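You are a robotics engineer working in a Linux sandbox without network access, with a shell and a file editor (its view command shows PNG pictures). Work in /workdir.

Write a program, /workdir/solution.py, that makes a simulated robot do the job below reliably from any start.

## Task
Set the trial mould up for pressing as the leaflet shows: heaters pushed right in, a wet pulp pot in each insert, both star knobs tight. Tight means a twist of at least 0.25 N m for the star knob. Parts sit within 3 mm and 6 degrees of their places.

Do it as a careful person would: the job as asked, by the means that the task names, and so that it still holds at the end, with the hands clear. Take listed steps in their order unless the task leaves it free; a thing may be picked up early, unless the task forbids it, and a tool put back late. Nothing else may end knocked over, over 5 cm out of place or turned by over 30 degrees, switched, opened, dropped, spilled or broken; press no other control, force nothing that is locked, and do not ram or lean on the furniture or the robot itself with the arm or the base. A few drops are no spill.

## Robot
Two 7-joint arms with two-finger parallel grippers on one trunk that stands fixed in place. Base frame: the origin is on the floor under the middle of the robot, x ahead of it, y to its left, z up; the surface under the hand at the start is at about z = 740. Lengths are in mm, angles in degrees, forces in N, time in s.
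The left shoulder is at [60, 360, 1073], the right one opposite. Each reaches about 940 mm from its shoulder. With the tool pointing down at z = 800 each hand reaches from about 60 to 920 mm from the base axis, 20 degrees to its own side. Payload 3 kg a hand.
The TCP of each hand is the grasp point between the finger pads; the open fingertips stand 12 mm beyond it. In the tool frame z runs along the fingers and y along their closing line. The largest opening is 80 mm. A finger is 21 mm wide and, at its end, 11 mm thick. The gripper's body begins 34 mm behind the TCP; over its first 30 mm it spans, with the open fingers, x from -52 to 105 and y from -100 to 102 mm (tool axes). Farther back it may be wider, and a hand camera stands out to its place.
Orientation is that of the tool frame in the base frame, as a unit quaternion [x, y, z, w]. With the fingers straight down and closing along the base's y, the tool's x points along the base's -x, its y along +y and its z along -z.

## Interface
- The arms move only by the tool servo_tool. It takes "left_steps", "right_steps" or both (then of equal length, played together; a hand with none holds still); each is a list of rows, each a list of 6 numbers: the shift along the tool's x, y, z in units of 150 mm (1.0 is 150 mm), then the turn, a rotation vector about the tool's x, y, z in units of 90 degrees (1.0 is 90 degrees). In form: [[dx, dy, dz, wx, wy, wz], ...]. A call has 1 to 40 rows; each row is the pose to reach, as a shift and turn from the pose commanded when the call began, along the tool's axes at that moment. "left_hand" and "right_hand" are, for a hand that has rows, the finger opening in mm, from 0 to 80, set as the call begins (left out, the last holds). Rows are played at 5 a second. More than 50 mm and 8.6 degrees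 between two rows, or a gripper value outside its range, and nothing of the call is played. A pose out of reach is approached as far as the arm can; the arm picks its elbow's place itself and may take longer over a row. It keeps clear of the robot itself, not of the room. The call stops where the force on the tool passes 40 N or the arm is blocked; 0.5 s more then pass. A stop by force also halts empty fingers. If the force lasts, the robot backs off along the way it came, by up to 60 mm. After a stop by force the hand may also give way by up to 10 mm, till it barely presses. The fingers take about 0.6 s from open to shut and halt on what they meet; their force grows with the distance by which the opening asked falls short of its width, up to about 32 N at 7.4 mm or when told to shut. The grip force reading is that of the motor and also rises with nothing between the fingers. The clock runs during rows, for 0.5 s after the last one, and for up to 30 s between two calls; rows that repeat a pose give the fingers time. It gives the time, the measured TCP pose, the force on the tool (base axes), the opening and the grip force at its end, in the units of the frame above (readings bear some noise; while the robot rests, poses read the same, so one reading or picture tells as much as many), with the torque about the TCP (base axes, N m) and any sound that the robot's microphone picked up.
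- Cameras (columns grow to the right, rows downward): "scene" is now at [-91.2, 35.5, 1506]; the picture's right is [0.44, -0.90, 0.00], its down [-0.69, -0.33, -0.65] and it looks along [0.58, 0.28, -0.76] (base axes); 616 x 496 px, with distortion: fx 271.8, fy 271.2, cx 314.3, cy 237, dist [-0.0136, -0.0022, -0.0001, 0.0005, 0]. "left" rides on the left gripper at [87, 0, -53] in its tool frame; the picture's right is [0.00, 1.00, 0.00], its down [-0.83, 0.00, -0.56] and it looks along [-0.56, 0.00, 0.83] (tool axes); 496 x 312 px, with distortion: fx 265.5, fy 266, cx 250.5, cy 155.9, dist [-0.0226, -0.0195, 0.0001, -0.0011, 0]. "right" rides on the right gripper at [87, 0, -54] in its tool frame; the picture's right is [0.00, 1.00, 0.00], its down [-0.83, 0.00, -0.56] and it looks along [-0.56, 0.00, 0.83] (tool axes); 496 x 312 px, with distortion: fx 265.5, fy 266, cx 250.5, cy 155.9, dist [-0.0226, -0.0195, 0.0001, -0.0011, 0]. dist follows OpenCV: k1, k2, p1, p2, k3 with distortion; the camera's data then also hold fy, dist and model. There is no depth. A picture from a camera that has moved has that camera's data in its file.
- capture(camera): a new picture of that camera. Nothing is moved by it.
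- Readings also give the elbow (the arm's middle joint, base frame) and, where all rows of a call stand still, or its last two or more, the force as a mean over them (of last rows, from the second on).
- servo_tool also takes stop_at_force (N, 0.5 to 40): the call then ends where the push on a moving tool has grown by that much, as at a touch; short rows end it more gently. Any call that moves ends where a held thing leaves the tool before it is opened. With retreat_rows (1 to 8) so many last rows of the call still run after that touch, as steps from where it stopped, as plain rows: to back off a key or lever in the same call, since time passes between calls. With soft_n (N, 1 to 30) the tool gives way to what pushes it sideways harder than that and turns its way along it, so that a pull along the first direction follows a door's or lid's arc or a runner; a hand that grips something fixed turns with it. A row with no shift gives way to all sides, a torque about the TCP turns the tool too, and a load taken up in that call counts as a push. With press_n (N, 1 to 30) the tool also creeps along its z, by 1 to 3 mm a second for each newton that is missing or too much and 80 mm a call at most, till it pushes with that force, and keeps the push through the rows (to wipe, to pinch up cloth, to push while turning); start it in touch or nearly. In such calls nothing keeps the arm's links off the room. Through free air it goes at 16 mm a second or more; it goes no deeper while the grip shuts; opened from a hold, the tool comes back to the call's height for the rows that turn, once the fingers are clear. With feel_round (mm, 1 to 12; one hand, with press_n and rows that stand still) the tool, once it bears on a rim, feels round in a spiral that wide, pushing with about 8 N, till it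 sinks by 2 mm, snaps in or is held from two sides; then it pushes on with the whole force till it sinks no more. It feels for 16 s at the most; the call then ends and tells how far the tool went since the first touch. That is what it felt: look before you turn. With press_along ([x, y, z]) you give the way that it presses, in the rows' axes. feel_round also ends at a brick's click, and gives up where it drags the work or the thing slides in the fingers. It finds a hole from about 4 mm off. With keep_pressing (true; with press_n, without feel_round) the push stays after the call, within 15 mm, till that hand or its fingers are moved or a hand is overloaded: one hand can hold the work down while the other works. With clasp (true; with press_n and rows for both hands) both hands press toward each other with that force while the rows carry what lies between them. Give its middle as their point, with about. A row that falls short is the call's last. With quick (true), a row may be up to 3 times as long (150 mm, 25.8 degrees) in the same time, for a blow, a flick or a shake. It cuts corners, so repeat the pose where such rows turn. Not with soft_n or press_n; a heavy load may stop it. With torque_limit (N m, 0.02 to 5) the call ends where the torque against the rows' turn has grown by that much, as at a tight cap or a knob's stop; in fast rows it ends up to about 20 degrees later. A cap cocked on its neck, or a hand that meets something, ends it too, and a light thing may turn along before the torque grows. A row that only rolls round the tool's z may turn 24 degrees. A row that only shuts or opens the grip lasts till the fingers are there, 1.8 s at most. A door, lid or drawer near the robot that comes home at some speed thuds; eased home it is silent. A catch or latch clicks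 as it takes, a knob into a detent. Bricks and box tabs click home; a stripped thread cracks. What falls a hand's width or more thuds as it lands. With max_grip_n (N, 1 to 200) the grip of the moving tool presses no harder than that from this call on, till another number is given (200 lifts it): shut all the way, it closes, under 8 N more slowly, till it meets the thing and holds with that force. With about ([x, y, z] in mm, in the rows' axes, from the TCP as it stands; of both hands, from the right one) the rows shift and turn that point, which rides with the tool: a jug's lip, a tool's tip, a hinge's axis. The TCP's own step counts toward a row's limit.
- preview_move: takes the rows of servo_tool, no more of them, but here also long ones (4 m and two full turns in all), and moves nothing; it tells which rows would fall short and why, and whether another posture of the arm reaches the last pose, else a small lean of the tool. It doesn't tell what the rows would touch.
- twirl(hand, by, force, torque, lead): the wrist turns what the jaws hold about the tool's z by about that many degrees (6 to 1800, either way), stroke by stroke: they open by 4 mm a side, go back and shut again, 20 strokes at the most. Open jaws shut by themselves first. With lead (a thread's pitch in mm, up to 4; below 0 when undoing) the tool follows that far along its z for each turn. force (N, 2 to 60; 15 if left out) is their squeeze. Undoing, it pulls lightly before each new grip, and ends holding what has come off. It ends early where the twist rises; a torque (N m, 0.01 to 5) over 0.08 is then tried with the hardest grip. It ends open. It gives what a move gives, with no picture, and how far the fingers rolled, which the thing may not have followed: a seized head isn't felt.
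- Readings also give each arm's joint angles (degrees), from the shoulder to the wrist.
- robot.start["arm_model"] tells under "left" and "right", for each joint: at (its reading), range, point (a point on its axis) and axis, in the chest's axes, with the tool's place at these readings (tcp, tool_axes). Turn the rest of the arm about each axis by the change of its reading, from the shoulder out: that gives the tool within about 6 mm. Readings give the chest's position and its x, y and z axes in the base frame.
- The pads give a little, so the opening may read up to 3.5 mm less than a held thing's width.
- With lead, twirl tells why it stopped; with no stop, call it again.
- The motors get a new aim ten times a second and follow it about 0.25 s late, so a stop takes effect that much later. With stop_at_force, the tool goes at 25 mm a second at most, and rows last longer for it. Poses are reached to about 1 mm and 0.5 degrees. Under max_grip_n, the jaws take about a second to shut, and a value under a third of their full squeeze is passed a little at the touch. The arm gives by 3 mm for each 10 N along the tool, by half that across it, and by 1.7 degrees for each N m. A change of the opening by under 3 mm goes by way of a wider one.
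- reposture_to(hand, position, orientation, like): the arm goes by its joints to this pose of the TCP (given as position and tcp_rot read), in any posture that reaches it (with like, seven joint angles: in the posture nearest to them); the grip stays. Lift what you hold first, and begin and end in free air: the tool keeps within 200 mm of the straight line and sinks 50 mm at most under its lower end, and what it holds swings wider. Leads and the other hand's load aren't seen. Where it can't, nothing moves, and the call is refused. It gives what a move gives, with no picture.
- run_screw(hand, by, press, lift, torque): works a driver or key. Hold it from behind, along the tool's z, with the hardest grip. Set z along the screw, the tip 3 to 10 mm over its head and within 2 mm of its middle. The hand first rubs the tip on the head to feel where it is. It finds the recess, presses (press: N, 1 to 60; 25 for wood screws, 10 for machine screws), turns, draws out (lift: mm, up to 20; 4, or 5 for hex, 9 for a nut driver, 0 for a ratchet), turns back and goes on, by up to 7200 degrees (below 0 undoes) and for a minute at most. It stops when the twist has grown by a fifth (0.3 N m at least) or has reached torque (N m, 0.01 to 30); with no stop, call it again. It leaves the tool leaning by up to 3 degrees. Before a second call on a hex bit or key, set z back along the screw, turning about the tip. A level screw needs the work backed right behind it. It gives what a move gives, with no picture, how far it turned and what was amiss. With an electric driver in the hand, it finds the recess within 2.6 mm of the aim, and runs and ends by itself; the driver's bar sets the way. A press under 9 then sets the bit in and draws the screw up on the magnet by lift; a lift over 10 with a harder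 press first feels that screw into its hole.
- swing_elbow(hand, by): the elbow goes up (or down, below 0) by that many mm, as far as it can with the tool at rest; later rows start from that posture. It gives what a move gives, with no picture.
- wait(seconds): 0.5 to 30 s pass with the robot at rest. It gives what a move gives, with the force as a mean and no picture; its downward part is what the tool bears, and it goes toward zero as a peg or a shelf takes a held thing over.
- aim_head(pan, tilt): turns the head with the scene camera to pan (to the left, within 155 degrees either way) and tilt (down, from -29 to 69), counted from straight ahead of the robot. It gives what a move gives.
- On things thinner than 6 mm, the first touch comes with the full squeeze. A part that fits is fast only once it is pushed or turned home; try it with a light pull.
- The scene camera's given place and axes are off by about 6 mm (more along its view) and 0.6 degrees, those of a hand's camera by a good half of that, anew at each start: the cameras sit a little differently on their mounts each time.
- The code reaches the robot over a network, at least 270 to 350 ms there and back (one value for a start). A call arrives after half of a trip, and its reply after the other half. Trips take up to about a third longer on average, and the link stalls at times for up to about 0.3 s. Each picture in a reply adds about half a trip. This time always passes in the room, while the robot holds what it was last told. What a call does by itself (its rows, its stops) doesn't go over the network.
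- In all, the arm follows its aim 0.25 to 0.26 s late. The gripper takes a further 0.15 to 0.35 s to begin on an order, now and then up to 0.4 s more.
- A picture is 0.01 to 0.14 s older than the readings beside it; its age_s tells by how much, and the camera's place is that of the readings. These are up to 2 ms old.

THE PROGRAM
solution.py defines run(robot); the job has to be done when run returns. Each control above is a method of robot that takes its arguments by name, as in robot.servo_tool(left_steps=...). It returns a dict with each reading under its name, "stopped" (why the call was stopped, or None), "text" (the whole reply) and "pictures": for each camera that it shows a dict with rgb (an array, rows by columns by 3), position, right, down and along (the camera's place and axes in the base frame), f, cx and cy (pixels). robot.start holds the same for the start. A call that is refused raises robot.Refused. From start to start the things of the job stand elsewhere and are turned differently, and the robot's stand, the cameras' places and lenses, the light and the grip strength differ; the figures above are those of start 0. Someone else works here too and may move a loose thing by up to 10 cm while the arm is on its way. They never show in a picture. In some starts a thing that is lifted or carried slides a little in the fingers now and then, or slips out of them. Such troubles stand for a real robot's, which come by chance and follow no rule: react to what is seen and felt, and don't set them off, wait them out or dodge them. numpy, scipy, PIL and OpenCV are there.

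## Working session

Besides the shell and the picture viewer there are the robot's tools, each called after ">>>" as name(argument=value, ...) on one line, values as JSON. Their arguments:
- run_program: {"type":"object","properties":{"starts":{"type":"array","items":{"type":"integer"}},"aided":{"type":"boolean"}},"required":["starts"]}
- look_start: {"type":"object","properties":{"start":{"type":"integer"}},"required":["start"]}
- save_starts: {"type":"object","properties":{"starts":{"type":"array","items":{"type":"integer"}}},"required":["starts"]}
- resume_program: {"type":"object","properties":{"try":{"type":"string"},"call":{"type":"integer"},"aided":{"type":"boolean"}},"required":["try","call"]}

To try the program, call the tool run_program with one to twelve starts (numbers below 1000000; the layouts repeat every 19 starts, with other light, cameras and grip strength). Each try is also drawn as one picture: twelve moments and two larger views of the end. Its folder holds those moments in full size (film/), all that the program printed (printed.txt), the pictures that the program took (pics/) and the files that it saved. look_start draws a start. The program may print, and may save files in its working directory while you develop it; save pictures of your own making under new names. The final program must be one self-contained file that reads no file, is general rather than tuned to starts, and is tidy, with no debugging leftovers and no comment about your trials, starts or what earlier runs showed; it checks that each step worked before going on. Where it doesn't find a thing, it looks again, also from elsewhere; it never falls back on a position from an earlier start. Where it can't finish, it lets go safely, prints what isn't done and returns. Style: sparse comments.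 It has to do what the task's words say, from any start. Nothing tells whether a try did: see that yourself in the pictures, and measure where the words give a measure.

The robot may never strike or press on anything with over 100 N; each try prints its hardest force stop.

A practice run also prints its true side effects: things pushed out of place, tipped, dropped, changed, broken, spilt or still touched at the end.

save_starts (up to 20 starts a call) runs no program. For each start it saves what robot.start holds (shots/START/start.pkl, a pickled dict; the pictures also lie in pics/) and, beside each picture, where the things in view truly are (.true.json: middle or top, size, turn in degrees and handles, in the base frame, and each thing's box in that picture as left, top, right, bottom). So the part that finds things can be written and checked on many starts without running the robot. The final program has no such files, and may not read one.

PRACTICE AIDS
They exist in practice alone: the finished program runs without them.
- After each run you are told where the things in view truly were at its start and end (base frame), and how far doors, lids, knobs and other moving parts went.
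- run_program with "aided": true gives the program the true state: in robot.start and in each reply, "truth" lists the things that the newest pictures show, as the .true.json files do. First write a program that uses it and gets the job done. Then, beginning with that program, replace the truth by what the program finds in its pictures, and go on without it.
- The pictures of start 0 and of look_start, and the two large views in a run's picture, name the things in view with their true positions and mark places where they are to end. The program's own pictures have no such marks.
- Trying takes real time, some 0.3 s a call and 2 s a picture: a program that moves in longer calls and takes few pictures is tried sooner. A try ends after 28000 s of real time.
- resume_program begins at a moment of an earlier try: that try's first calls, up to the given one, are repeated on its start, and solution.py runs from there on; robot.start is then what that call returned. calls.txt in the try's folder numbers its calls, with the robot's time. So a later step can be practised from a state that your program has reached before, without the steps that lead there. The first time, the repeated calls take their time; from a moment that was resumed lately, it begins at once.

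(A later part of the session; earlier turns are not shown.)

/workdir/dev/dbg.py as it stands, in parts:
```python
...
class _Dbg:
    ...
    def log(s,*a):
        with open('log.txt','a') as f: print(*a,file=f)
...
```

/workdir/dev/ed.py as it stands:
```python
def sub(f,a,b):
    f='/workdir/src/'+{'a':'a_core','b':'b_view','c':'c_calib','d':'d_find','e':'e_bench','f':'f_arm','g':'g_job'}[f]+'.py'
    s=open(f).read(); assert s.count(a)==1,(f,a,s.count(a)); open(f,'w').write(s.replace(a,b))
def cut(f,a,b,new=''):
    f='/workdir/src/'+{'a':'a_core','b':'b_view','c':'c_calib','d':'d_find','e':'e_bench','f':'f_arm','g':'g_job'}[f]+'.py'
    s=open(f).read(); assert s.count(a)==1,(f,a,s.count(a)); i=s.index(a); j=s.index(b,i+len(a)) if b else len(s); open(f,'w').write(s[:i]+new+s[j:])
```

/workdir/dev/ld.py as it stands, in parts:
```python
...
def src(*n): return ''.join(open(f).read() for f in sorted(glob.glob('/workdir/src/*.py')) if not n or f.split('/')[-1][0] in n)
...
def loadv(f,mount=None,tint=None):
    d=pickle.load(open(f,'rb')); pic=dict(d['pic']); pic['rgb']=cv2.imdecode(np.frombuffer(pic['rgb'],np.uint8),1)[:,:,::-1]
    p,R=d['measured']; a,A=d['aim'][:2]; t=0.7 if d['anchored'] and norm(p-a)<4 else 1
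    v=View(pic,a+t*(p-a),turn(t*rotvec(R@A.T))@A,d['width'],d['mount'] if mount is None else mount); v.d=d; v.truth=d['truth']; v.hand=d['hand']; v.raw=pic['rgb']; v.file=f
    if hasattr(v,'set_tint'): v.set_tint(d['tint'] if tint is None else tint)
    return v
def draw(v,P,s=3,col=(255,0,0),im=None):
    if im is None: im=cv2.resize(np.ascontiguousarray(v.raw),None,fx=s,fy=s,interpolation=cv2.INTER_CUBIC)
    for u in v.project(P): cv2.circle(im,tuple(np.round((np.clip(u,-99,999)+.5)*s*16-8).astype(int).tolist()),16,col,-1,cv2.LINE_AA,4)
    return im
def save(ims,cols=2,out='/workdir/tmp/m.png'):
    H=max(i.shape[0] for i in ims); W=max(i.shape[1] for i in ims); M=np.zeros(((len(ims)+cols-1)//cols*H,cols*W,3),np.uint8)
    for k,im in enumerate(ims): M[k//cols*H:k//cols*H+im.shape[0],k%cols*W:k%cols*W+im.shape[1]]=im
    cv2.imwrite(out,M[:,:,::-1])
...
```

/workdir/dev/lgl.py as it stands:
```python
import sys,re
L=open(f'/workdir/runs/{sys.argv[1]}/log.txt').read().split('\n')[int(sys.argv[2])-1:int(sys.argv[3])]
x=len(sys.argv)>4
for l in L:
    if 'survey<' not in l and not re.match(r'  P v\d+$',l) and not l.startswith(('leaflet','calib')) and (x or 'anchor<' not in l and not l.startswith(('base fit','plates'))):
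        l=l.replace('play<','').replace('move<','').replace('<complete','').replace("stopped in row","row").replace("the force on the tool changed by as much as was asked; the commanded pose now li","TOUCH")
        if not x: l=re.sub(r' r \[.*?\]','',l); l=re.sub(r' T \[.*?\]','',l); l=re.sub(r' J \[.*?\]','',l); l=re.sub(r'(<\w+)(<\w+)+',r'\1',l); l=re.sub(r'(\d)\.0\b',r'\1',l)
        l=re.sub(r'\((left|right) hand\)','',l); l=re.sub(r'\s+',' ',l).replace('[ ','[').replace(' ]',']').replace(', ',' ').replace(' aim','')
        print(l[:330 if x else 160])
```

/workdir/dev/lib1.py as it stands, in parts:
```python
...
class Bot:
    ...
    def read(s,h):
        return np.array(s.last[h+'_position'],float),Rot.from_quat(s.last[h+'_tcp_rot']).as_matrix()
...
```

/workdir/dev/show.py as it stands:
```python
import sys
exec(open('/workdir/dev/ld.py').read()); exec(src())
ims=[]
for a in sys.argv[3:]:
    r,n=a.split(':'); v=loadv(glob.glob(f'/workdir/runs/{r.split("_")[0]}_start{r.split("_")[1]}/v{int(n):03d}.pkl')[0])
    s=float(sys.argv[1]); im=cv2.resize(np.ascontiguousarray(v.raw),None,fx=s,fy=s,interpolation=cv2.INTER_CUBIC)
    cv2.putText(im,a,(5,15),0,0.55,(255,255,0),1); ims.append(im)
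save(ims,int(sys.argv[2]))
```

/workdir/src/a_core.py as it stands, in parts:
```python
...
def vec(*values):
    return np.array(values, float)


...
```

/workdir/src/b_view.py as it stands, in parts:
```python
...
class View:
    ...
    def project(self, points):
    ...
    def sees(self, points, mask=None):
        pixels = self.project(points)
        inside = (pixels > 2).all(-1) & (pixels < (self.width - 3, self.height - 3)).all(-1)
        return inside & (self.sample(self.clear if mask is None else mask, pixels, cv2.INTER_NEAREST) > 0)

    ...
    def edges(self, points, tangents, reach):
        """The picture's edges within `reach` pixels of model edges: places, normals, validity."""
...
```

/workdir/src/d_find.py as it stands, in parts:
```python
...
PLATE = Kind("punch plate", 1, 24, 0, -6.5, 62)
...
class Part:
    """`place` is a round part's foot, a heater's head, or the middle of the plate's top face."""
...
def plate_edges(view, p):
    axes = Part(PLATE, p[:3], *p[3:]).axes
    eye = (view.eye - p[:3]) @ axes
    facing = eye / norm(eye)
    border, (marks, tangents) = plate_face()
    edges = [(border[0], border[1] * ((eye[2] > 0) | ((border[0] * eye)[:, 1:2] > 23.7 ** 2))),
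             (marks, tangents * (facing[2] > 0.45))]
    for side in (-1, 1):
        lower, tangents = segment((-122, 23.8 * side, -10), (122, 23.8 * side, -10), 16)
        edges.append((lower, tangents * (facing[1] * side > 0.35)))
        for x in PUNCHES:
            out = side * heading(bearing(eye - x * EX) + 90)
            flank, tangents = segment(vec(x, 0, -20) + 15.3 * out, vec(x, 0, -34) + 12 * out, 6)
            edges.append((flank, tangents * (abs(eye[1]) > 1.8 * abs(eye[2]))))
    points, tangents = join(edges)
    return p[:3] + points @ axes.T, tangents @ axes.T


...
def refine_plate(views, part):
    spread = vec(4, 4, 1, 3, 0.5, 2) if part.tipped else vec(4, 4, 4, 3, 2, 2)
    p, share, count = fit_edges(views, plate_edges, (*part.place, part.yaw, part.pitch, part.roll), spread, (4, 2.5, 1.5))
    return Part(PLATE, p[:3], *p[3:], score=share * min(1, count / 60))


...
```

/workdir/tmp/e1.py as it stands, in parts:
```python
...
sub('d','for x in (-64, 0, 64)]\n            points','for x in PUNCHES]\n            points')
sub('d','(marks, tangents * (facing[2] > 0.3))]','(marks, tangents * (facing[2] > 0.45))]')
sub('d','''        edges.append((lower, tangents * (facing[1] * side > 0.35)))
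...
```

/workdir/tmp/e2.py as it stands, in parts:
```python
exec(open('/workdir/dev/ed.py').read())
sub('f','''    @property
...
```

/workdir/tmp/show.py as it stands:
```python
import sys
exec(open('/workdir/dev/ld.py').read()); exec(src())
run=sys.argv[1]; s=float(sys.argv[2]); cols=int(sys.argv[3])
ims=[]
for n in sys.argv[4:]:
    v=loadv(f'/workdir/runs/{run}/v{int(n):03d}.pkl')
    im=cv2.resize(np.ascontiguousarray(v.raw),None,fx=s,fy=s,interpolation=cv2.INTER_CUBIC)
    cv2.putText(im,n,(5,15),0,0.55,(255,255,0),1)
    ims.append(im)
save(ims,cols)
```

```bash
cd /workdir; cp -r src old/src_028; ls runs/028_start34 | head -50; python3 dev/lgl.py 028_start34 1 70 | head -60; python3 dev/show.py 1.5 2 028_34:13 028_34:14; cat tmp/p2.py
```

```text
calls.txt
film
film.png
log.txt
pics
printed.txt
solution.py
v001.pkl
v002.pkl
v003.pkl
v004.pkl
v005.pkl
v006.pkl
v007.pkl
v008.pkl
v009.pkl
v010.pkl
v011.pkl
v012.pkl
v013.pkl
v014.pkl
v015.pkl
v016.pkl
v017.pkl
v018.pkl
v019.pkl
v020.pkl
v021.pkl
v022.pkl
v023.pkl
v024.pkl
v025.pkl
v026.pkl
v027.pkl
v028.pkl
v029.pkl
v030.pkl
v031.pkl
v032.pkl
v033.pkl
v034.pkl
v035.pkl
v036.pkl
 M 5.2 l survey [391.9 350. 977.2] 0 -34 0 d [0.1 -0.2 -0.1] F [-0.9 -0.4 -0.2] w 80.3 0.1 
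 P v001 insert [372 380 760] y-144 t0
 M 5.2 r survey [391.9 -250. 977.2] 0 -34 0 d [-0.2 -0.7 0.4] F [0.1 0.5 0.6] w 80.2 0.1 
 P v002 block [395 -260 749] y-90 t0
 M 8.5 l survey [527.4 350. 985.9] 0 -24 0 d [-0.5 -2.2 -0.8] F [0 -0.1 -0.4] w 20.2 0.1 
 M 8.5 r survey [527.4 -250. 985.9] 0 -24 0 d [0.1 0.8 -0.9] F [0.3 -1 -0.7] w 20.2 0.1 
 P v004 r knob [551 -241 749] y121 t0
 M 11.8 l survey [651.1 350. 1027.1] 0 -14 0 d [1.6 -0.4 -1.4] F [-0.8 0.7 -0.3] w 80.2 0 
 M 11.8 r survey [651.1 -250. 1027.1] 0 -14 0 d [-0.5 0.2 -0.8] F [0.5 0.1 -0.2] w 79.9 0 
 M 16.1 l survey [651.1 650. 1027.1] 0 -14 0 d [0. 0. 0.4] F [0 0.6 0.4] w 19.8 0.1 
 M 16.1 r survey [651.1 50. 1027.1] 0 -14 0 d [0.4 0.1 -0.4] F [0.5 -1.1 -0.6] w 19.6 0.1 
 M 19.4 l survey [527.4 650. 985.9] 0 -24 0 d [-1.2 0.8 -0.7] F [0.4 -0.2 -0.1] w 79.9 0.1 
 P v009 insert [511 646 760] y128 t0
 M 19.4 r survey [527.4 50. 985.9] 0 -24 0 d [1.1 0.2 -0.5] F [0.7 0.3 0.3] w 80 0 
 M 22.7 l survey [391.9 650. 977.2] 0 -34 0 d [-0.2 1. -0.9] F [0.6 0.3 -1.4] w 19.5 0.1 
 M 22.7 r survey [391.9 50. 977.2] 0 -34 0 d [-0.6 0.1 0.6] F [-0.1 0.3 -0.2] w 19.7 0 
BENCH [505.04 150.31 0.] 0 [('heater' [327 -35 764] 9 0 0) ('heater' [335 -92 764] 9 0 0) ('heater' [343 -151 764] 11 0 0) ('sensor' [661 6 740] 0 0 0) ('insert
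grasp left punch plate [647.18 445.13 788.47 -105.15 0.22 -8.98] 0 63
 M 54.4 r travel<park [400. -500. 980.] -0 0 0 d [0.3 -0.4 0.5] F [0.7 -0.4 -0.5] w 19.7 0.1 
 M 59.2 l travel<pick [657.8 442.5 857.6] -105 0 -9 d [0.6 -0.4 -1.6] F [-0.9 0.8 0.4] w 33.8 0 
 P v013 plate [642 447 758] y-105 t65
 M 62.6 l glide<rise [657.8 442.5 967.6] -105 0 -9 d [-1. 0.2 0.7] F [-0.4 0.2 -0.1] w 33.8 0.1 
 P v014 plate [642 447 758] y-105 t65
sight punch plate [658.98 441.84 765.89] [0.29 -0.09 -0.2] 0.7 [75.04 0.04 65.47]
grasp left punch plate [647.25 444.97 788.16 -104.96 -0. -8.47] 0 86
 M 66 l travel<pick [657.2 442.3 857.4] -105 0 -8 d [-0.1 0.6 0.6] F [-0.2 -0.2 -0.5] w 33.8 0 
 P v015 plate [642 447 758] y-105 t65
 M 69.5 l glide<rise [657.2 442.3 967.4] -105 0 -8 d [0.4 -1.8 -1.1] F [-0.2 -0.4 -0.3] w 33.8 0 
 P v016 plate [642 447 758] y-105 t65
sight punch plate [659.15 441.83 765.73] [0.17 -0.01 -0.16] 0.67 [75.04 -0.15 65.25]
grasp left punch plate [647.34 444.98 787.96 -104.96 -0. -8.25] 0 86
 M 73.2 l travel<pick [657. 442.4 857.2] -105 0 -8 d [1.3 1.2 -0.5] F [-0.1 0.1 0.6] w 33.8 0 
 P v017 plate [642 447 758] y-105 t65
 M 76.7 l glide<rise [657. 442.4 967.2] -105 0 -8 d [0.9 0.2 -0.8] F [0.7 -0.4 0.5] w 33.8 0.1 
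 P v018 plate [642 447 758] y-105 t65
sight punch plate [658.99 443.25 765.4] [-0.15 1.43 -0.33] 0.7 [75.02 -0.23 65.24]
grasp left punch plate [647.18 446.42 787.62 -104.98 0. -8.24] 0 86
 M 80.2 l travel<pick [656.9 443.8 856.9] -105 0 -8 d [0.1 -0.6 -0.9] F [-0.4 -0.2 -0.2] w 33.8 0 
 P v019 plate [642 447 758] y-105 t65
 M 83.6 l glide<rise [656.9 443.8 966.9] -105 0 -8 d [-1.1 -2.2 0.7] F [-0.1 -1.1 -0.8] w 33.8 0.1 
 P v020 plate [642 447 758] y-105 t65
sight punch plate [658.56 441.43 765.82] [-0.44 -1.82 0.42] 0.68 [75.02 0.08 65.45]
grasp left punch plate [646.82 444.57 788.08 -104.98 0. -8.45] 0 86
 M 87 l travel<pick [656.8 441.9 857.3] -105 0 -8 d [0.1 0.8 -0.1] F [0.9 0.9 0.4] w 33.8 0.1 
 P v021 plate [642 447 758] y-105 t65
exec(open('/workdir/dev/ld.py').read()); exec(src())
np.set_printoptions(precision=1,suppress=True)
ims=[]
for f in sorted(glob.glob('runs/024_start32/v2*.pkl')+glob.glob('runs/024_start20/v*.pkl')+glob.glob('runs/024_start35/v*.pkl')):
    d=pickle.load(open(f,'rb'))
    ts=[t for t in d['truth'] or [] if t['name']=='punch plate' and t['tilt']>50 and norm((vec(*t['centre'])-d['aim'][0])[:2])<50 and d['aim'][0][2]<960]
    if not ts: continue
    t=ts[0]
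    if abs(wrap(d['aim'][2]-t['yaw'],180))>30: continue
    v=loadv(f); best=None
    for yaw in (t['yaw'],t['yaw']+180):
        p=Part(PLATE,vec(0,0,0),yaw,0,t["tilt"]); p.place=vec(*t['centre'])+19.5*p.axes[:,2]
        q=refine_plate([v],p)
        if best is None or q.score>best[1].score: best=p,q
    p,q=best
    print(f[5:],d['aim'][0],round(d['aim'][2]),'score %.2f'%q.score,q.place-p.place,round(q.roll),(v.eye-p.place)@p.axes)
    P,T=plate_edges(v,np.r_[p.place,p.yaw,p.pitch,p.roll])
    if len(ims)<4 and (not ims or np.random.rand()<0.3): ims.append(draw(v,P[T.any(1)],1.8))
save(ims,2)
```

View /workdir/tmp/m.png

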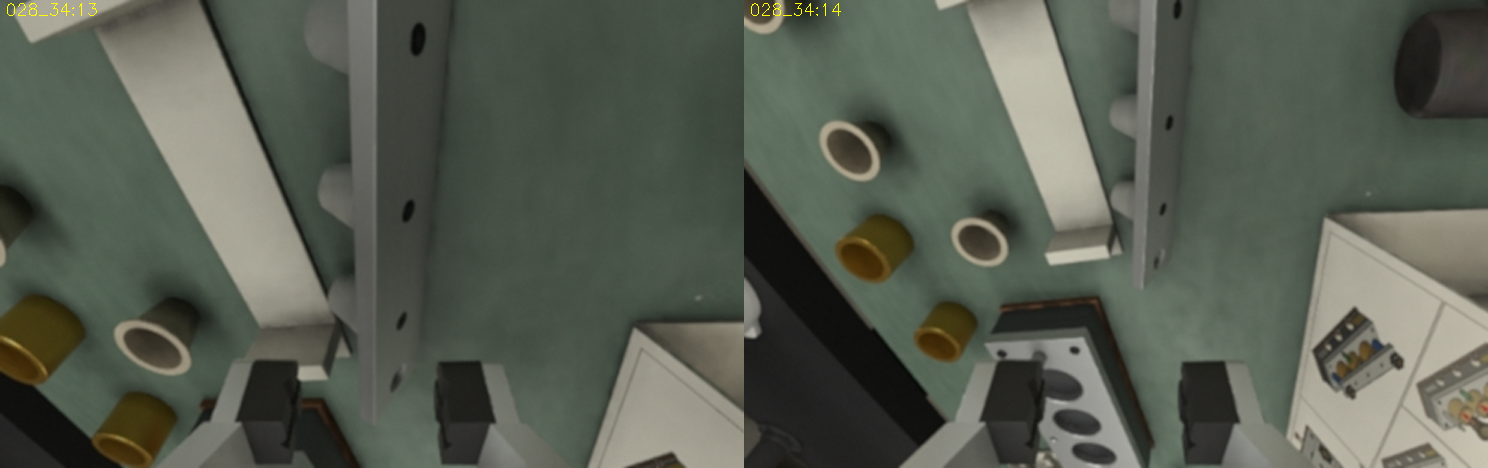

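```bash
cd /workdir; cat > tmp/p3.py <<'E'
exec(open('/workdir/dev/ld.py').read()); exec(src())
np.set_printoptions(precision=1,suppress=True)
ims=[]
for n in (13,14):
    v=loadv(f'runs/028_start34/v{n:03d}.pkl')
    p=Part(PLATE,vec(658.98,441.84,765.89),75.04,0,65.4)
    q=refine_plate([v],p)
    print(q.place,q.yaw,q.pitch,q.roll,q.score,(v.eye-q.place)@q.axes)
    P,T=plate_edges(v,np.r_[q.place,q.yaw,q.pitch,q.roll])
    found,normal,valid=v.edges(P,T,1.5)
    seen=v.sees(P)&T.any(1)
    ok=valid&(np.abs(((v.project(P)-found)*normal).sum(1))<1)
    im=draw(v,P[seen&ok],2.2,(0,255,0)); im=draw(v,P[seen&~ok],2.2,(255,0,0),im)
    ims.append(im[:,300:800])
save(ims,2)
E
python3 tmp/p3.py
```

```text
[659.2 443.  765. ] 75.00629545778595 -0.21651646284127754 66.38147767547042 0.5063670411985018 [ 84.8 123.8  63.6]
[659.  441.8 765.8] 75.02389387730028 -0.11044660037100995 65.41367956852417 0.6896551724137931 [ 86.2 224.  110.5]
```

View /workdir/tmp/m.png

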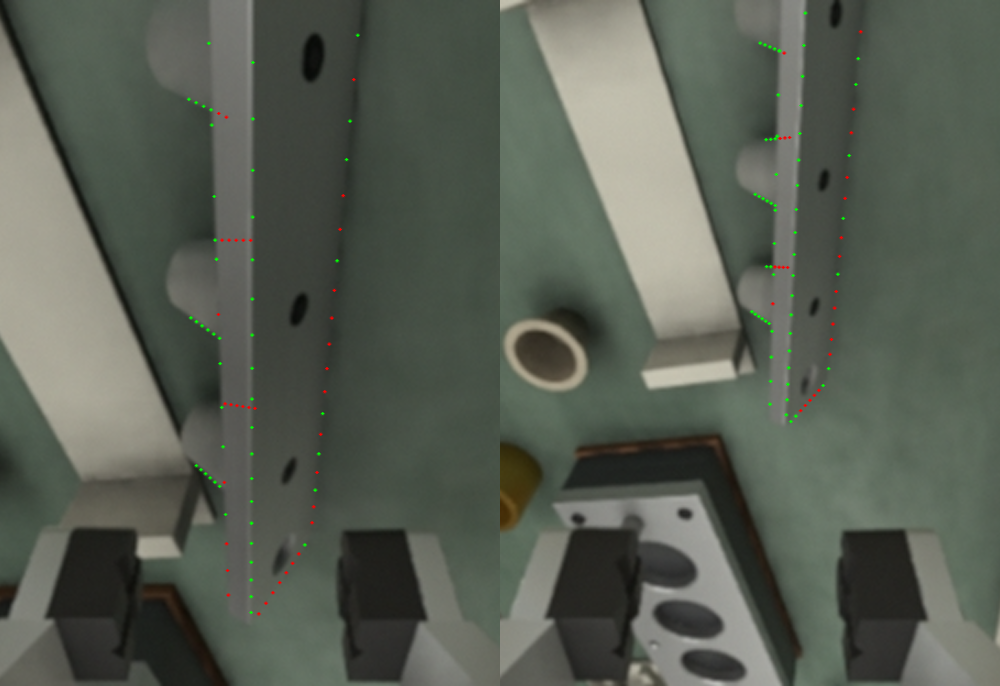

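```bash
cd /workdir; python3 - <<'E'
exec(open('/workdir/dev/ed.py').read())
sub('d',"(marks, tangents * (facing[2] > 0.45))]","(marks, tangents * (facing[2] > 0.3))]")
sub('d',"""            edges.append((flank, tangents * (abs(eye[1]) > 1.8 * abs(eye[2]))))""",
"""            rise = (-10 - flank[:, 2:]) / np.maximum(eye[2] - flank[:, 2:], 1e-3)
            past_slab = abs(flank[:, 1:2] + rise * (eye[1] - flank[:, 1:2])) > 25
            edges.append((flank, tangents * past_slab * (abs(eye[1]) > 1.8 * abs(eye[2]))))""")
E
python3 tmp/p3.py; python3 tmp/p2.py | head -40
```

```text
[659.3 443.  765.1] 74.96555172762972 -0.20503641091392255 66.17763214242989 0.7851239669421488 [ 84.8 123.6  63.9]
[658.9 441.9 765.7] 74.99575252281001 -0.13709415404294598 65.63022755345924 0.819672131147541 [ 86.2 224.5 109.8]
024_start20/v101.pkl [651.  670.3 842.5] -83 score 0.91 [-0.8  0.9 -1.5] 65 [-112.8  134.3   12.5]
024_start20/v103.pkl [647.4 670.9 842.5] -84 score 0.89 [-0.3 -0.1 -1.3] 65 [-112.8  129.8   25. ]
024_start32/v203.pkl [668.3  99.7 842.5] -90 score 0.73 [-1.1 -0.3 -0.7] 65 [-59.3 128.1  45.3]
024_start32/v204.pkl [668.3  99.7 952.5] -90 score 0.80 [-0.9  0.1 -0.3] 65 [-59.8 229.1  90.8]
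024_start32/v206.pkl [674.4  99.4 843.6] -90 score 0.80 [ 0.5  1.  -0.4] 66 [-61.2 117.   66.7]
024_start32/v208.pkl [708.6 129.2 842.5] -90 score 0.87 [-0.4  0.8 -0.6] 65 [-91.1 135.5  29.6]
024_start32/v210.pkl [720.3 128.5 842.5] -90 score 0.88 [-0.3  0.6 -0.7] 65 [-89.1 129.2  41.6]
024_start32/v212.pkl [745.6 130.3 842.5] -90 score 0.95 [-1.8  0.9 -1.3] 65 [-91.  135.7  29.5]
024_start32/v214.pkl [756.2 130.3 842.5] -90 score 0.93 [ 0.1  1.  -1.6] 65 [-90.4 136.7  30.4]
024_start32/v229.pkl [767.5 129.5 842.5] -89 score 0.91 [-0.5  1.2 -1. ] 65 [-89.9 136.2  32. ]
024_start32/v231.pkl [782.2 131.1 842.5] -88 score 0.87 [-1.6  0.4 -0.7] 65 [-90.5 136.7  30.4]
024_start32/v233.pkl [793.4 131.5 842.5] -88 score 0.91 [-0.2  0.5 -1.8] 66 [-90.  142.8  32.1]
024_start32/v235.pkl [802.3 132.6 842.5] -88 score 0.92 [-0.3  0.7 -1.2] 65 [-90.8 148.3  35.9]
024_start35/v131.pkl [ 523.4 -144.7  842.5] -90 score 0.80 [ 0.1  0.3 -1.4] 65 [-75.1 128.1  24.8]
024_start35/v132.pkl [ 523.4 -144.7  952.5] -90 score 0.73 [-1.4  1.2 -0.5] 65 [-76.1 228.   71.3]
024_start35/v147.pkl [ 539.6 -145.   842.5] -88 score 0.87 [ 0.2  0.  -1. ] 65 [-74.3 127.9  25.1]
024_start35/v149.pkl [ 545.5 -142.9  843.9] -85 score 0.84 [-0.8  0.5 -0.7] 65 [-87.4 118.7  47.8]
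024_start35/v151.pkl [ 568.  -141.1  843.9] -81 score 0.74 [-0.1  1.4 -1.3] 66 [-85.5 121.6  41. ]
024_start35/v152.pkl [ 568.  -141.1  953.9] -81 score 0.81 [ 0.   0.7 -0.3] 65 [-85.  221.2  88.4]
024_start35/v154.pkl [ 577.7 -140.   843.9] -81 score 0.64 [-0.4  0.1 -0.9] 65 [-84.1 120.6  43.1]
024_start35/v155.pkl [ 577.7 -140.   953.9] -81 score 0.76 [-0.6 -0.2 -0.3] 65 [-84.8 220.3  90.3]
024_start35/v157.pkl [ 589.8 -138.7  843.9] -81 score 0.67 [-0.6 -0.2 -1.1] 65 [-84.8 119.   45.9]
024_start35/v158.pkl [ 589.8 -138.7  953.9] -81 score 0.78 [-0.3  1.6 -0.7] 65 [-85.1 220.1  92.5]
024_start35/v160.pkl [ 609.6 -135.8  843.9] 101 score 0.81 [-0.1 -0.  -0.2] 65 [109.2 120.6  44.1]
024_start35/v161.pkl [ 609.6 -135.8  953.9] 101 score 0.90 [-0.7  0.7 -0.1] 65 [106.8 219.6  90.9]
024_start35/v176.pkl [ 611.4 -134.7  843.9] 102 score 0.84 [ 0.5 -0.3 -1. ] 65 [109.  121.6  40.8]
024_start35/v177.pkl [ 611.4 -134.7  953.9] 102 score 0.89 [ 0.5 -0.1 -0.3] 65 [109.5 220.3  87.6]
024_start35/v192.pkl [ 611.1 -134.5  843.9] 102 score 0.87 [-1.2 -0.7 -0.7] 65 [108.2 120.   44.4]
024_start35/v193.pkl [ 611.1 -134.5  953.9] 102 score 0.88 [ 0.1 -0.2 -0.4] 65 [106.6 220.4  89.7]
024_start35/v195.pkl [ 613.1 -133.9  843.9] 103 score 0.81 [-0.1  0.4 -0.9] 65 [107.7 118.4  46. ]
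024_start35/v196.pkl [ 613.1 -133.9  953.9] 103 score 0.87 [ 1.1 -0.  -0.3] 65 [107.7 218.6  93.8]
024_start35/v198.pkl [ 614.2 -133.3  843.9] 105 score 0.81 [-0.  -0.5 -0.2] 65 [107.6 121.2  44. ]
024_start35/v199.pkl [ 614.2 -133.3  953.9] 105 score 0.89 [-0.8 -0.5 -0.1] 65 [108.4 218.1  92.1]
024_start35/v201.pkl [ 615.4 -132.8  843.9] 105 score 0.79 [ 0.5 -0.6 -1.2] 65 [108.3 120.3  41. ]
024_start35/v202.pkl [ 615.4 -132.8  953.9] 105 score 0.90 [-0.1 -0.8  0.2] 65 [107.5 221.5  90.1]
024_start35/v217.pkl [ 617.  -132.   843.9] 105 score 0.87 [ 0.6 -0.2 -0.2] 65 [107.5 121.1  43.7]
024_start35/v218.pkl [ 617.  -132.   953.9] 105 score 0.89 [ 1.2 -0.2 -0.5] 65 [106.8 220.2  89. ]
024_start35/v220.pkl [ 618.1 -132.8  843.9] 106 score 0.83 [-0.3  0.3 -0.8] 66 [108.5 119.2  45.1]
024_start35/v221.pkl [ 618.1 -132.8  953.9] 106 score 0.87 [ 0.3  0.6 -0.5] 65 [107.2 218.7  92.1]
024_start35/v223.pkl [ 618.7 -132.1  843.9] 107 score 0.83 [ 0.5  0.6 -0.8] 65 [107.8 119.8  42.6]
```

```bash
cd /workdir; python3 - <<'E'
import glob,re
for d in sorted(glob.glob('runs/02[0-4]_*')):
    try: L=open(d+'/log.txt').read().split('\n')
    except: continue
    out=[];cur=None
    for l in L:
        if l.startswith('STEP'):
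            if cur is not None: out.append(cur)
            cur='' if 'heater' in l else None
        if cur is not None:
            if 'touch<fit_heater' in l:
                m=re.search(r'F \[([^\]]*)\]',l)
                cur+='T' if 'stopped' in l else '.'
            if l.startswith('SETBACK'): cur+='{'+l[8:40]+'}'
    if cur is not None: out.append(cur)
    if out: print(d[5:],out)
E
```

```text
021_start19 ["{the heater isn't where it was}{the heater isn't where it was}{the heater isn't where it was}{the heater isn't where it was}{the heater isn't where it was}"]
021_start21 ["{the heater isn't where it was}{the heater isn't where it was}{the heater isn't where it was}{the heater isn't where it was}{the heater isn't where it was}"]
021_start22 ["{the heater isn't where it was}{the heater isn't where it was}{the heater isn't where it was}{the heater isn't where it was}{the heater isn't where it was}"]
021_start27 ["{the heater isn't where it was}{the heater isn't where it was}{the heater isn't where it was}{the heater isn't where it was}{the heater isn't where it was}"]
022_start19 ['...', '...', '...']
022_start21 ['...', '...', '...']
022_start27 ["...{the right arm stopped: fell shor}.TTTTTTTTTTTT{the heater doesn't find its bore}{there is no free room on the tab}{there is no free room on the tab}{there is no free room on the tab}"]
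023_start29 ["{the sensor isn't where it was}..T", '...', '...']
023_start30 ['...', '...', '{the fingers met something over t}{the fingers missed the heater}{the fingers missed the heater}{the fingers missed the heater}{the fingers missed the heater}']
023_start31 ['.TTTTT..', '...', '{the insert slipped from the fing}...']
023_start32 ['T{the heater met something before }T{the heater met something before }{the fingers missed the heater}T{the heater met something before }{the heater slipped from the fing}']
023_start33 ['...', '...', '...']
023_start35 ['.T..', '...', '...']
023_start36 ['.T.', "{the heater isn't where it was}.T..", "...{the heater isn't seen in its sea}"]
023_start37 ['...', '...', "{the heater slipped from the fing}.TTTTTTTTTTTT{the heater doesn't find its bore}{the fingers missed the heater}{the left arm stopped: stopped in}{the left arm stopped: stopped in}"]
024_start20 ['.TT..', '.T..', '.TT..']
024_start32 ['...', ".TTTTTTTTTTTT{the heater doesn't find its bore}", '{the heater slipped from the fing}', "{grasp failed}{grasp failed}{grasp failed}{grasp failed}{grasp failed}{the heater can't be taken up}", '{grasp failed}.TTTTTTT.{the heater sticks in its bore}', '{grasp failed}...', '.T..']
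024_start35 ['...', '...', '...']
```

```bash
cd /workdir; for r in 024_start20 023_start31 023_start36 023_start35; do echo == $r; grep -n -E "STEP.*heater|fit_heater|P v.*heater" runs/$r/log.txt | sed -e 's/ r \[[^]]*\]//; s/ T \[[^]]*\]//; s/ J \[[^]]*\]//; s/play<//; s/<advance.*aim/ aim/; s/stopped in row.*/STOP/' | grep -v -E "move<glide|travel|anchor|set_fingers|rise" | cut -c1-190 | head -36; done
```

```text
== 024_start20
34:STEP 0 heater (-63.0, 64.0, 764.0)
54:  P v015 heater [536.0, -7.0, 764.0] y-55 t90
60:  P v016 heater [537.0, -8.0, 764.0] y-55 t91
62:  P v017 heater [576.0, 262.0, 901.0] y-90 t91
65:  M 110.7 l touch<fit_heater aim [461.6 264.1 767.3] 0 0 0 d [-0.8 -0.1  0.6] F [0.5, -1.3, -1.0] w 16.6 33.8 
66:  M 113.5 l touch<fit_heater aim [483.6 264.1 767.3] 0 0 0 d [-10.   -0.7  -1.7] F [-0.6, -0.2, -1.7] w 16.6 33.0 ['STOP
69:  M 117.8 l touch<fit_heater aim [483.6 264.1 770.3] 0 0 0 d [-12.7   0.6  -0.2] F [0.0, 0.2, -0.6] w 16.6 32.7 ['STOP
72:  M 123.5 l touch<fit_heater aim [483.6 264.1 764.3] 0 0 0 d [ 2.7 -0.7  1.1] F [0.0, 1.2, 0.1] w 16.6 32.5 
73:  M 126.5 l touch<fit_heater aim [527.6 264.2 767.3] 0 0 0 d [-0.5  0.4 -0.7] F [1.3, 0.3, -4.0] w 16.6 32.7 
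77:  M 135.2 l touch<push_heater<fit_heater aim [526.3 264.2 773. ] 0 0 0 d [-7.2 -0.4 -0.6] F [-2.2, 0.6, 0.1] w 0.2 25.4 ['STOP
85:STEP 1 heater (-63.0, 0.0, 764.0)
104:  P v021 heater [604.0, -103.0, 764.0] y-55 t90
110:  P v022 heater [603.0, -102.0, 764.0] y-55 t90
112:  P v023 heater [577.0, 202.0, 896.0] y-90 t90
115:  M 185.7 l touch<fit_heater aim [462.6 199.2 766.2] 0 0 0 d [0.4 0.2 1.7] F [-0.4, -0.6, -0.4] w 16.6 32.4 
116:  M 188.0 l touch<fit_heater aim [484.6 199.3 766.2] 0 0 0 d [-10.6  -0.1   0.8] F [0.1, 0.7, 0.1] w 16.6 33.1 ['STOP
119:  M 193.5 l touch<fit_heater aim [484.6 199.3 769.2] 0 0 0 d [-0.9  1.6 -1.5] F [-1.3, 3.2, -3.7] w 16.6 32.4 
120:  M 196.4 l touch<fit_heater aim [528.6 199.3 766.2] 0 0 0 d [-2.3  1.3  0.3] F [-0.9, 1.8, 0.2] w 16.6 32.9 
124:  M 205.5 l touch<push_heater<fit_heater aim [526.6 199.3 773. ] 0 0 0 d [-8.7 -0.1 -1.5] F [-1.2, 1.3, -0.6] w 0.2 26.0 ['STOP
132:STEP 2 heater (-63.0, -64.0, 764.0)
136:  P v025 heater [570.0, -55.0, 764.0] y-54 t90 cradle [572.0, -53.0, 752.0] y-54 t0
142:  P v026 heater [570.0, -55.0, 764.0] y-55 t90 cradle [572.0, -53.0, 752.0] y-54 t0
144:  P v027 heater [576.0, 139.0, 902.0] y-90 t90
147:  M 233.0 l touch<fit_heater aim [461.3 136.  767.3] 0 0 0 d [-0.4 -1.4  0.6] F [0.8, 0.5, -1.0] w 17.0 33.1 
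148:  M 235.4 l touch<fit_heater aim [483.3 136.  767.3] 0 0 0 d [-10.4  -1.1  -1.1] F [0.0, 0.2, -0.6] w 16.9 33.0 ['STOP
151:  M 240.0 l touch<fit_heater aim [483.3 136.  770.3] 0 0 0 d [-10.6  -0.1  -0.2] F [-0.4, 0.1, -0.9] w 16.9 32.9 ['STOP
154:  M 245.5 l touch<fit_heater aim [483.3 136.  764.3] 0 0 0 d [-2.  -0.5 -0.8] F [0.1, -0.9, -1.8] w 16.9 33.6 
155:  M 248.4 l touch<fit_heater aim [527.3 136.1 767.3] 0 0 0 d [-1.8 -0.5 -3.7] F [-1.4, -1.6, -6.0] w 16.9 33.0 
159:  M 257.9 l touch<push_heater<fit_heater aim [526.7 136.1 773. ] 0 0 0 d [-8.2 -1.2 -1. ] F [-1.9, -0.4, 0.6] w 0.1 25.6 ['STOP
178:  P v031 heater [577.0, 136.0, 764.0] y-90 t90 heater [577.0, 200.0, 764.0] y-90 t90 sensor [568.0, 167.0, 892.0] y99 t0
190:  P v032 heater [577.0, 200.0, 764.0] y-90 t90 d base [605.0, 200.0, 794.0] y-90 t0
204:  P v035 insert [605.0, 137.0, 888.0] y-23 t0 heater [577.0, 136.0, 764.0] y-90 t90
212:  P v036 insert [605.0, 137.0, 800.0] y-23 t0 heater [577.0, 200.0, 764.0] y-90 t90 sensor [566.0, 168.0, 800.0] y99 t0 d base [605.0, 200.0, 794.0] y-90 t0
226:  P v039 heater [577.0, 200.0, 764.0] y-90 t90 insert [605.0, 199.0, 892.0] y-33 t0 d base [605.0, 200.0, 794.0] y-90 t0
238:  P v040 heater [577.0, 264.0, 764.0] y-90 t90 insert [605.0, 200.0, 800.0] y-32 t0 d base [605.0, 200.0, 794.0] y-90 t0
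256:  P v044 heater [577.0, 264.0, 764.0] y-90 t90 insert [605.0, 265.0, 891.0] y-120 t0
== 023_start31
1:STEP 0 heater (-63.0, -64.0, 764.0)
36:  P v013 heater [466.0, -91.0, 764.0] y-86 t90
41:  P v014 heater [466.0, -91.0, 764.0] y-86 t90
43:  P v015 heater [448.0, 186.0, 808.0] y-90 t90
44:  M 60.9 r touch<fit_heater<complete aim [413.5 185.2 763.6] 0 0 d [ 0.5 -0.6  0.1] F [-0.1, 0.0, -1.3] w 16.9 43.9 
45:  M 62.9 r touch<fit_heater<complete aim [435.5 185.3 763.6] 0 0 d [-11.9  -0.3   1. ] F [-1.2, 0.8, -1.2] w 16.9 44.0 ['STOP
46:  M 64.1 r move<fit_heater<complete aim [417.6 185.3 763.6] 0 0 d [0.7 0.7 0.6] F [0.0, 0.7, -0.7] w 16.9 43.7 
47:  M 65.3 r move<fit_heater<complete aim [416.5 185.3 766.6] 0 0 d [ 0.3 -0.2  1.2] F [-0.4, -0.9, -0.6] w 16.9 44.3 
48:  M 67.3 r touch<fit_heater<complete aim [435.5 185.3 766.6] 0 0 d [-11.1   0.4  -0.2] F [-0.7, 0.0, -1.3] w 16.8 43.7 ['STOP
49:  M 68.5 r move<fit_heater<complete aim [418.4 185.3 766.6] 0 0 d [-0.2 -0.1  0.1] F [0.1, -0.3, 0.1] w 16.8 43.9 
50:  M 69.8 r move<fit_heater<complete aim [416.5 185.3 760.6] 0 0 d [-2.4 -0.3  0.1] F [0.3, -0.7, -1.0] w 16.8 44.2 
51:  M 71.5 r touch<fit_heater<complete aim [435.5 185.3 760.6] 0 0 d [-13.6  -0.4  -0.1] F [-0.3, -0.6, 0.0] w 16.8 43.7 ['STOP
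52:  M 72.8 r move<fit_heater<complete aim [415.9 185.3 760.6] 0 0 d [ 0.1 -0.7  0.1] F [-0.6, 0.4, -0.7] w 16.8 44.1 
53:  M 74.1 r move<fit_heater<complete aim [416.5 188.3 763.6] 0 0 d [-0.7 -1.1  0.5] F [0.2, 0.3, -0.5] w 16.8 43.5 
54:  M 75.8 r touch<fit_heater<complete aim [435.5 188.3 763.6] 0 0 d [-13.   -0.9   0.1] F [-0.8, -0.1, 0.3] w 16.8 43.7 ['STOP
55:  M 77.1 r move<fit_heater<complete aim [416.5 188.3 763.6] 0 0 d [0.9 1.3 0.2] F [0.4, 0.7, -0.1] w 16.8 44.3 
56:  M 78.3 r move<fit_heater<complete aim [416.5 182.3 763.6] 0 0 d [0.4 0.2 0.2] F [1.1, 0.1, -0.8] w 16.8 43.6 
57:  M 80.0 r touch<fit_heater<complete aim [435.5 182.3 763.6] 0 0 d [-14.9   0.4  -0.1] F [0.3, 0.2, -0.4] w 16.8 44.3 ['STOP
58:  M 81.3 r move<fit_heater<complete aim [414.6 182.3 763.6] 0 0 d [ 2.4  0.6 -0.1] F [0.2, 0.6, -0.3] w 16.8 44.3 
59:  M 82.7 r move<fit_heater<complete aim [416.5 185.3 769.6] 0 0 d [ 0.5 -0.2  0.6] F [-0.8, -0.3, -1.3] w 16.8 44.1 
60:  M 85.0 r touch<fit_heater<complete aim [435.5 185.3 769.6] 0 0 d [ 0.1  0.1 -0.2] F [-4.0, 1.0, 0.5] w 16.8 43.9 
61:  M 87.6 r touch<fit_heater<complete aim [479.5 185.5 763.6] 0 0 d [2.1 0.  0.8] F [1.0, 1.3, 3.0] w 16.8 44.7 
62:  M 89.4 r release<fit_heater<complete aim [479.5 185.5 763.6] 0 0 d [ 1.8 -0.1 -0. ] F [-0.2, -1.0, 0.6] w 35.9 0.0 
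63:  M 91.1 r move<push_heater<fit_heater aim [447.5 185.4 764. ] 0 0 d [0.6 0.4 0.4] F [0.0, 0.0, -0.4] w 35.9 0.0 
64:  M 93.1 r push_heater<fit_heater<complete aim [447.5 185.4 764. ] 0 0 d [0.5 0.7 0.5] F [0.6, 1.0, 0.3] w 0.0 34.3 
65:  M 96.3 r touch<push_heater<fit_heater aim [477.1 185.4 764. ] 0 0 d [-8.8  0.1 -1.4] F [-2.7, -0.8, 1.1] w 0.0 33.7 ['STOP
66:  M 97.8 r move<push_heater<fit_heater aim [454.3 185.4 764. ] 0 0 d [ 0.3  1.6 -0.1] F [-0.3, -0.5, 0.3] w 0.0 34.4 
73:STEP 1 heater (-63.0, 0.0, 764.0)
76:  P v017 heater [457.0, 24.0, 764.0] y-86 t90
81:  P v018 heater [457.0, 24.0, 764.0] y-86 t90
83:  P v019 heater [450.0, 249.0, 809.0] y-90 t90
84:  M 123.6 r touch<fit_heater<complete aim [413.8 249.7 763.8] 0 0 d [0.9 0.2 1. ] F [-0.2, 0.7, 0.2] w 16.8 44.0 
85:  M 126.0 r touch<fit_heater<complete aim [435.8 249.8 763.8] 0 0 d [-0.4  0.  -0.8] F [0.1, 0.7, 0.3] w 16.8 44.3 
86:  M 128.7 r touch<fit_heater<complete aim [479.8 249.8 763.8] 0 0 d [ 0.5  1.4 -0.3] F [0.3, -0.6, 0.5] w 16.8 44.0 
87:  M 130.3 r release<fit_heater<complete aim [479.8 249.8 763.8] 0 0 d [ 0.7  1.4 -0.2] F [-0.1, 1.1, -0.3] w 35.8 0.0 
88:  M 131.9 r move<push_heater<fit_heater aim [447.8 249.8 764. ] 0 0 d [ 1. -1.  0.] F [-0.9, -0.6, 0.2] w 35.8 0.0 
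== 023_start36
1:STEP 0 heater (-63.0, -64.0, 764.0)
27:  P v012 heater [408.0, 40.0, 764.0] y-86 t90 cradle [411.0, 41.0, 752.0] y-86 t0
36:  P v013 heater [404.0, 98.0, 764.0] y-86 t90
40:  P v014 heater [412.0, -18.0, 764.0] y-86 t90
45:  P v015 heater [412.0, -18.0, 764.0] y-87 t90
47:  P v016 heater [404.0, 98.0, 764.0] y-86 t90 heater [449.0, 135.0, 810.0] y-90 t90
48:  M 65.1 r touch<fit_heater<complete aim [413.9 135.9 764.4] 0 0 d [ 0.7  0.9 -0.1] F [-0.3, 0.4, -0.2] w 17.2 22.2 
49:  M 67.7 r touch<fit_heater<complete aim [435.9 135.9 764.4] 0 0 d [-4.4 -0.6 -1. ] F [-0.4, -0.3, 0.2] w 17.2 21.8 ['STOP
50:  M 70.5 r touch<fit_heater<complete aim [479.9 136.  764.4] 0 0 d [-6.3  0.6  0.4] F [-11.8, -0.3, -0.1] w 17.3 22.1 
51:  M 73.4 r release<fit_heater<complete aim [479.9 136.  764.4] 0 0 d [-6.4  2.8  1.1] F [-3.4, 4.7, -0.5] w 35.4 0.1 
52:  M 75.1 r move<push_heater<fit_heater aim [447.9 135.9 764. ] 0 0 d [3.3 0.7 0.4] F [3.4, 0.5, 0.5] w 36.1 0.1 
53:  M 77.1 r push_heater<fit_heater<complete aim [447.9 135.9 764. ] 0 0 d [-0.8  0.8  1.1] F [0.1, 0.9, -0.8] w 0.0 16.2 
54:  M 80.4 r touch<push_heater<fit_heater aim [477.9 136.  764. ] 0 0 d [-11.1   1.2   0.4] F [-2.2, -0.9, 2.0] w 0.0 16.6 ['STOP
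55:  M 81.8 r move<push_heater<fit_heater aim [452.8 136.  764. ] 0 0 d [ 2.2 -0.4  0. ] F [-0.4, 0.1, 0.5] w 0.0 16.2 
62:STEP 1 heater (-63.0, 0.0, 764.0)
69:  P v019 heater [429.0, 44.0, 764.0] y-97 t90 cradle [431.0, 45.0, 752.0] y-97 t0
96:  P v031 heater [429.0, 44.0, 764.0] y-97 t90 cradle [431.0, 45.0, 752.0] y-97 t0
108:  P v033 heater [436.0, 103.0, 764.0] y-97 t90
113:  P v034 heater [436.0, 103.0, 764.0] y-96 t90
115:  P v035 heater [448.0, 199.0, 808.0] y-90 t90
116:  M 172.7 l touch<fit_heater<complete aim [414.8 200.  763.6] 0 0 d [ 0.8  0.6 -0. ] F [-0.2, 0.8, -0.6] w 16.8 21.9 
117:  M 174.8 l touch<fit_heater<complete aim [436.8 200.  763.6] 0 0 d [-9.9 -0.1 -0.1] F [0.1, 0.1, -0.4] w 16.8 22.4 ['STOP
118:  M 176.0 l move<fit_heater<complete aim [420.9 200.  763.6] 0 0 d [ 0.3 -1.1  0.6] F [0.7, -0.6, -0.7] w 16.8 22.1 
119:  M 177.3 l move<fit_heater<complete aim [417.8 200.  766.6] 0 0 d [ 1.1  0.9 -1. ] F [-1.3, 0.1, -1.3] w 16.8 22.1 
120:  M 179.5 l touch<fit_heater<complete aim [436.8 200.  766.6] 0 0 d [ 2.3  2.8 -1.4] F [0.5, -1.1, -2.0] w 16.8 21.7 
121:  M 182.1 l touch<fit_heater<complete aim [480.8 200.  763.6] 0 0 d [1.1 0.7 0.1] F [-1.7, 0.8, 2.5] w 17.1 22.0 
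122:  M 184.4 l release<fit_heater<complete aim [480.8 200.  763.6] 0 0 d [1.1 0.8 0.1] F [0.4, -0.3, -0.1] w 36.2 0.0 
123:  M 186.0 l move<push_heater<fit_heater aim [448.8 200.  764. ] 0 0 d [ 0.7 -0.9 -0.5] F [-0.7, -0.2, -0.7] w 36.2 0.0 
124:  M 187.8 l push_heater<fit_heater<complete aim [448.8 200.  764. ] 0 0 d [ 0.7 -0.9 -0.6] F [0.7, 0.5, 0.9] w 0.2 16.5 
125:  M 190.8 l touch<push_heater<fit_heater aim [476.6 200.  764. ] 0 0 d [-9.5  0.7 -1.4] F [-3.7, 0.7, 1.5] w 0.2 16.3 ['STOP
126:  M 192.3 l move<push_heater<fit_heater aim [453.1 200.  764. ] 0 0 d [ 0.6 -0.3  0.5] F [-0.4, 0.2, 0.3] w 0.2 16.5 
133:STEP 2 heater (-63.0, 64.0, 764.0)
149:  P v039 heater [429.0, 45.0, 764.0] y-97 t90 cradle [431.0, 45.0, 752.0] y-97 t0
154:  P v040 heater [429.0, 43.0, 764.0] y-97 t90 cradle [431.0, 44.0, 752.0] y-96 t0
156:  P v041 heater [449.0, 265.0, 808.0] y-89 t90
157:  M 243.7 l touch<fit_heater<complete aim [412.2 263.9 764.3] 0 0 d [ 0.2 -0.6  0. ] F [0.1, 0.9, -0.8] w 17.2 21.5 
== 023_start35
1:STEP 0 heater (-63.0, -64.0, 764.0)
36:  P v013 heater [372.0, -171.0, 764.0] y-103 t90
41:  P v014 heater [372.0, -172.0, 764.0] y-103 t90
43:  P v015 heater [399.0, 87.0, 809.0] y-90 t90
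44:  M 60.8 r touch<fit_heater<complete aim [363.4  85.9 764. ] -0 0 d [-0.2  1.  -0.2] F [-0.5, 0.7, -0.8] w 16.8 39.6 
45:  M 62.9 r touch<fit_heater<complete aim [385.4  85.9 764. ] -0 0 d [-9.9  0.7  0.8] F [0.2, -0.6, -0.6] w 16.8 40.3 ['STOP
46:  M 64.1 r move<fit_heater<complete aim [369.5  85.9 764. ] -0 0 d [-0.2  1.2  0.1] F [0.5, 0.7, -1.1] w 16.8 40.1 
47:  M 65.4 r move<fit_heater<complete aim [366.4  85.9 767. ] -0 0 d [-0.8  0.4 -0.7] F [-0.6, 0.1, -0.3] w 16.8 40.0 
48:  M 67.6 r touch<fit_heater<complete aim [385.4  85.9 767. ] -0 0 d [-0.2  0.8  0.2] F [-0.2, 0.3, -3.0] w 16.8 39.7 
49:  M 70.2 r touch<fit_heater<complete aim [429.4  85.9 764. ] -0 0 d [ 0.5 -0.2  1. ] F [1.2, 1.4, 1.7] w 16.8 40.0 
50:  M 72.0 r release<fit_heater<complete aim [429.4  85.9 764. ] -0 0 d [-1.  -1.  -0.2] F [0.0, 0.3, 0.0] w 36.0 0.0 
51:  M 73.7 r move<push_heater<fit_heater aim [397.4  85.9 764. ] -0 0 d [ 0.2 -0.8  0.1] F [-0.5, -0.9, 0.4] w 36.0 0.0 
52:  M 75.5 r push_heater<fit_heater<complete aim [397.4  85.9 764. ] -0 0 d [ 0.5 -0.8  0.1] F [-0.5, -0.4, -0.1] w 0.0 30.9 
53:  M 78.3 r touch<push_heater<fit_heater aim [426.9  85.9 764. ] -0 0 d [-9.   0.3 -0.5] F [-19.4, -4.5, 6.2] w 0.0 30.1 
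54:  M 79.7 r move<push_heater<fit_heater aim [412.9  85.9 764. ] -0 0 d [-0.1  0.2  2. ] F [0.1, -1.0, -0.1] w 0.0 30.9 
61:STEP 1 heater (-63.0, 0.0, 764.0)
64:  P v017 heater [398.0, -59.0, 764.0] y-103 t90
69:  P v018 heater [398.0, -59.0, 764.0] y-103 t90
71:  P v019 heater [398.0, 150.0, 809.0] y-90 t90
72:  M 104.5 r touch<fit_heater<complete aim [362.1 150.1 763.9] -0 0 d [ 1.5 -0.2 -0.5] F [-0.3, -0.2, -1.1] w 17.0 40.0 
73:  M 107.0 r touch<fit_heater<complete aim [384.1 150.  763.9] -0 0 d [-1.6  2.  -0.3] F [0.2, 1.1, -0.5] w 17.0 40.0 
74:  M 109.6 r touch<fit_heater<complete aim [428.1 150.  763.9] -0 0 d [-0.8  0.7  1.4] F [-0.1, 1.0, 0.5] w 17.0 39.7 
75:  M 111.4 r release<fit_heater<complete aim [428.1 150.  763.9] -0 0 d [-0.6  0.8  1.5] F [-0.8, 0.1, -0.7] w 35.8 0.2 
76:  M 113.0 r move<push_heater<fit_heater aim [396.1 150.  764. ] -0 0 d [-0.6  0.5  0.7] F [1.2, 0.1, -0.1] w 35.8 0.0 
77:  M 115.0 r push_heater<fit_heater<complete aim [396.1 150.  764. ] -0 0 d [-0.4  0.4  0.7] F [0.0, -0.1, 0.4] w 0.0 31.5 
78:  M 118.4 r touch<push_heater<fit_heater aim [426.4 150.  764. ] -0 0 d [-8.1  0.3 -0.2] F [-2.9, -0.8, 1.3] w 0.0 31.0 ['STOP
79:  M 119.8 r move<push_heater<fit_heater aim [404.3 150.  764. ] -0 0 d [ 1.1 -0.4 -0.2] F [-0.1, -0.5, -0.1] w 0.0 31.6 
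86:STEP 2 heater (-63.0, 64.0, 764.0)
89:  P v021 heater [385.0, -116.0, 764.0] y-103 t90 cradle [388.0, -116.0, 752.0] y-103 t0
94:  P v022 heater [385.0, -115.0, 764.0] y-103 t90 cradle [388.0, -116.0, 752.0] y-103 t0
96:  P v023 heater [398.0, 213.0, 808.0] y-90 t90
97:  M 146.4 r touch<fit_heater<complete aim [362.3 214.  763.6] -0 0 d [ 0.1 -0.9 -1.5] F [-0.2, -0.2, -1.1] w 17.2 40.1 
98:  M 148.8 r touch<fit_heater<complete aim [384.3 214.  763.6] -0 0 d [ 0.9  0.9 -0.5] F [-0.5, 1.3, 0.5] w 17.2 40.1 
99:  M 151.4 r touch<fit_heater<complete aim [428.3 213.9 763.6] -0 0 d [-0.8 -0.4  1. ] F [0.7, 0.5, -0.4] w 17.2 39.9 
100:  M 153.2 r release<fit_heater<complete aim [428.3 213.9 763.6] -0 0 d [-0.7 -0.3  0.8] F [-0.4, 0.0, -0.3] w 35.9 0.1 
101:  M 154.9 r move<push_heater<fit_heater aim [396.3 213.9 764. ] -0 0 d [0.4 0.8 0.5] F [-0.4, -0.1, 0.0] w 35.9 0.1 
```

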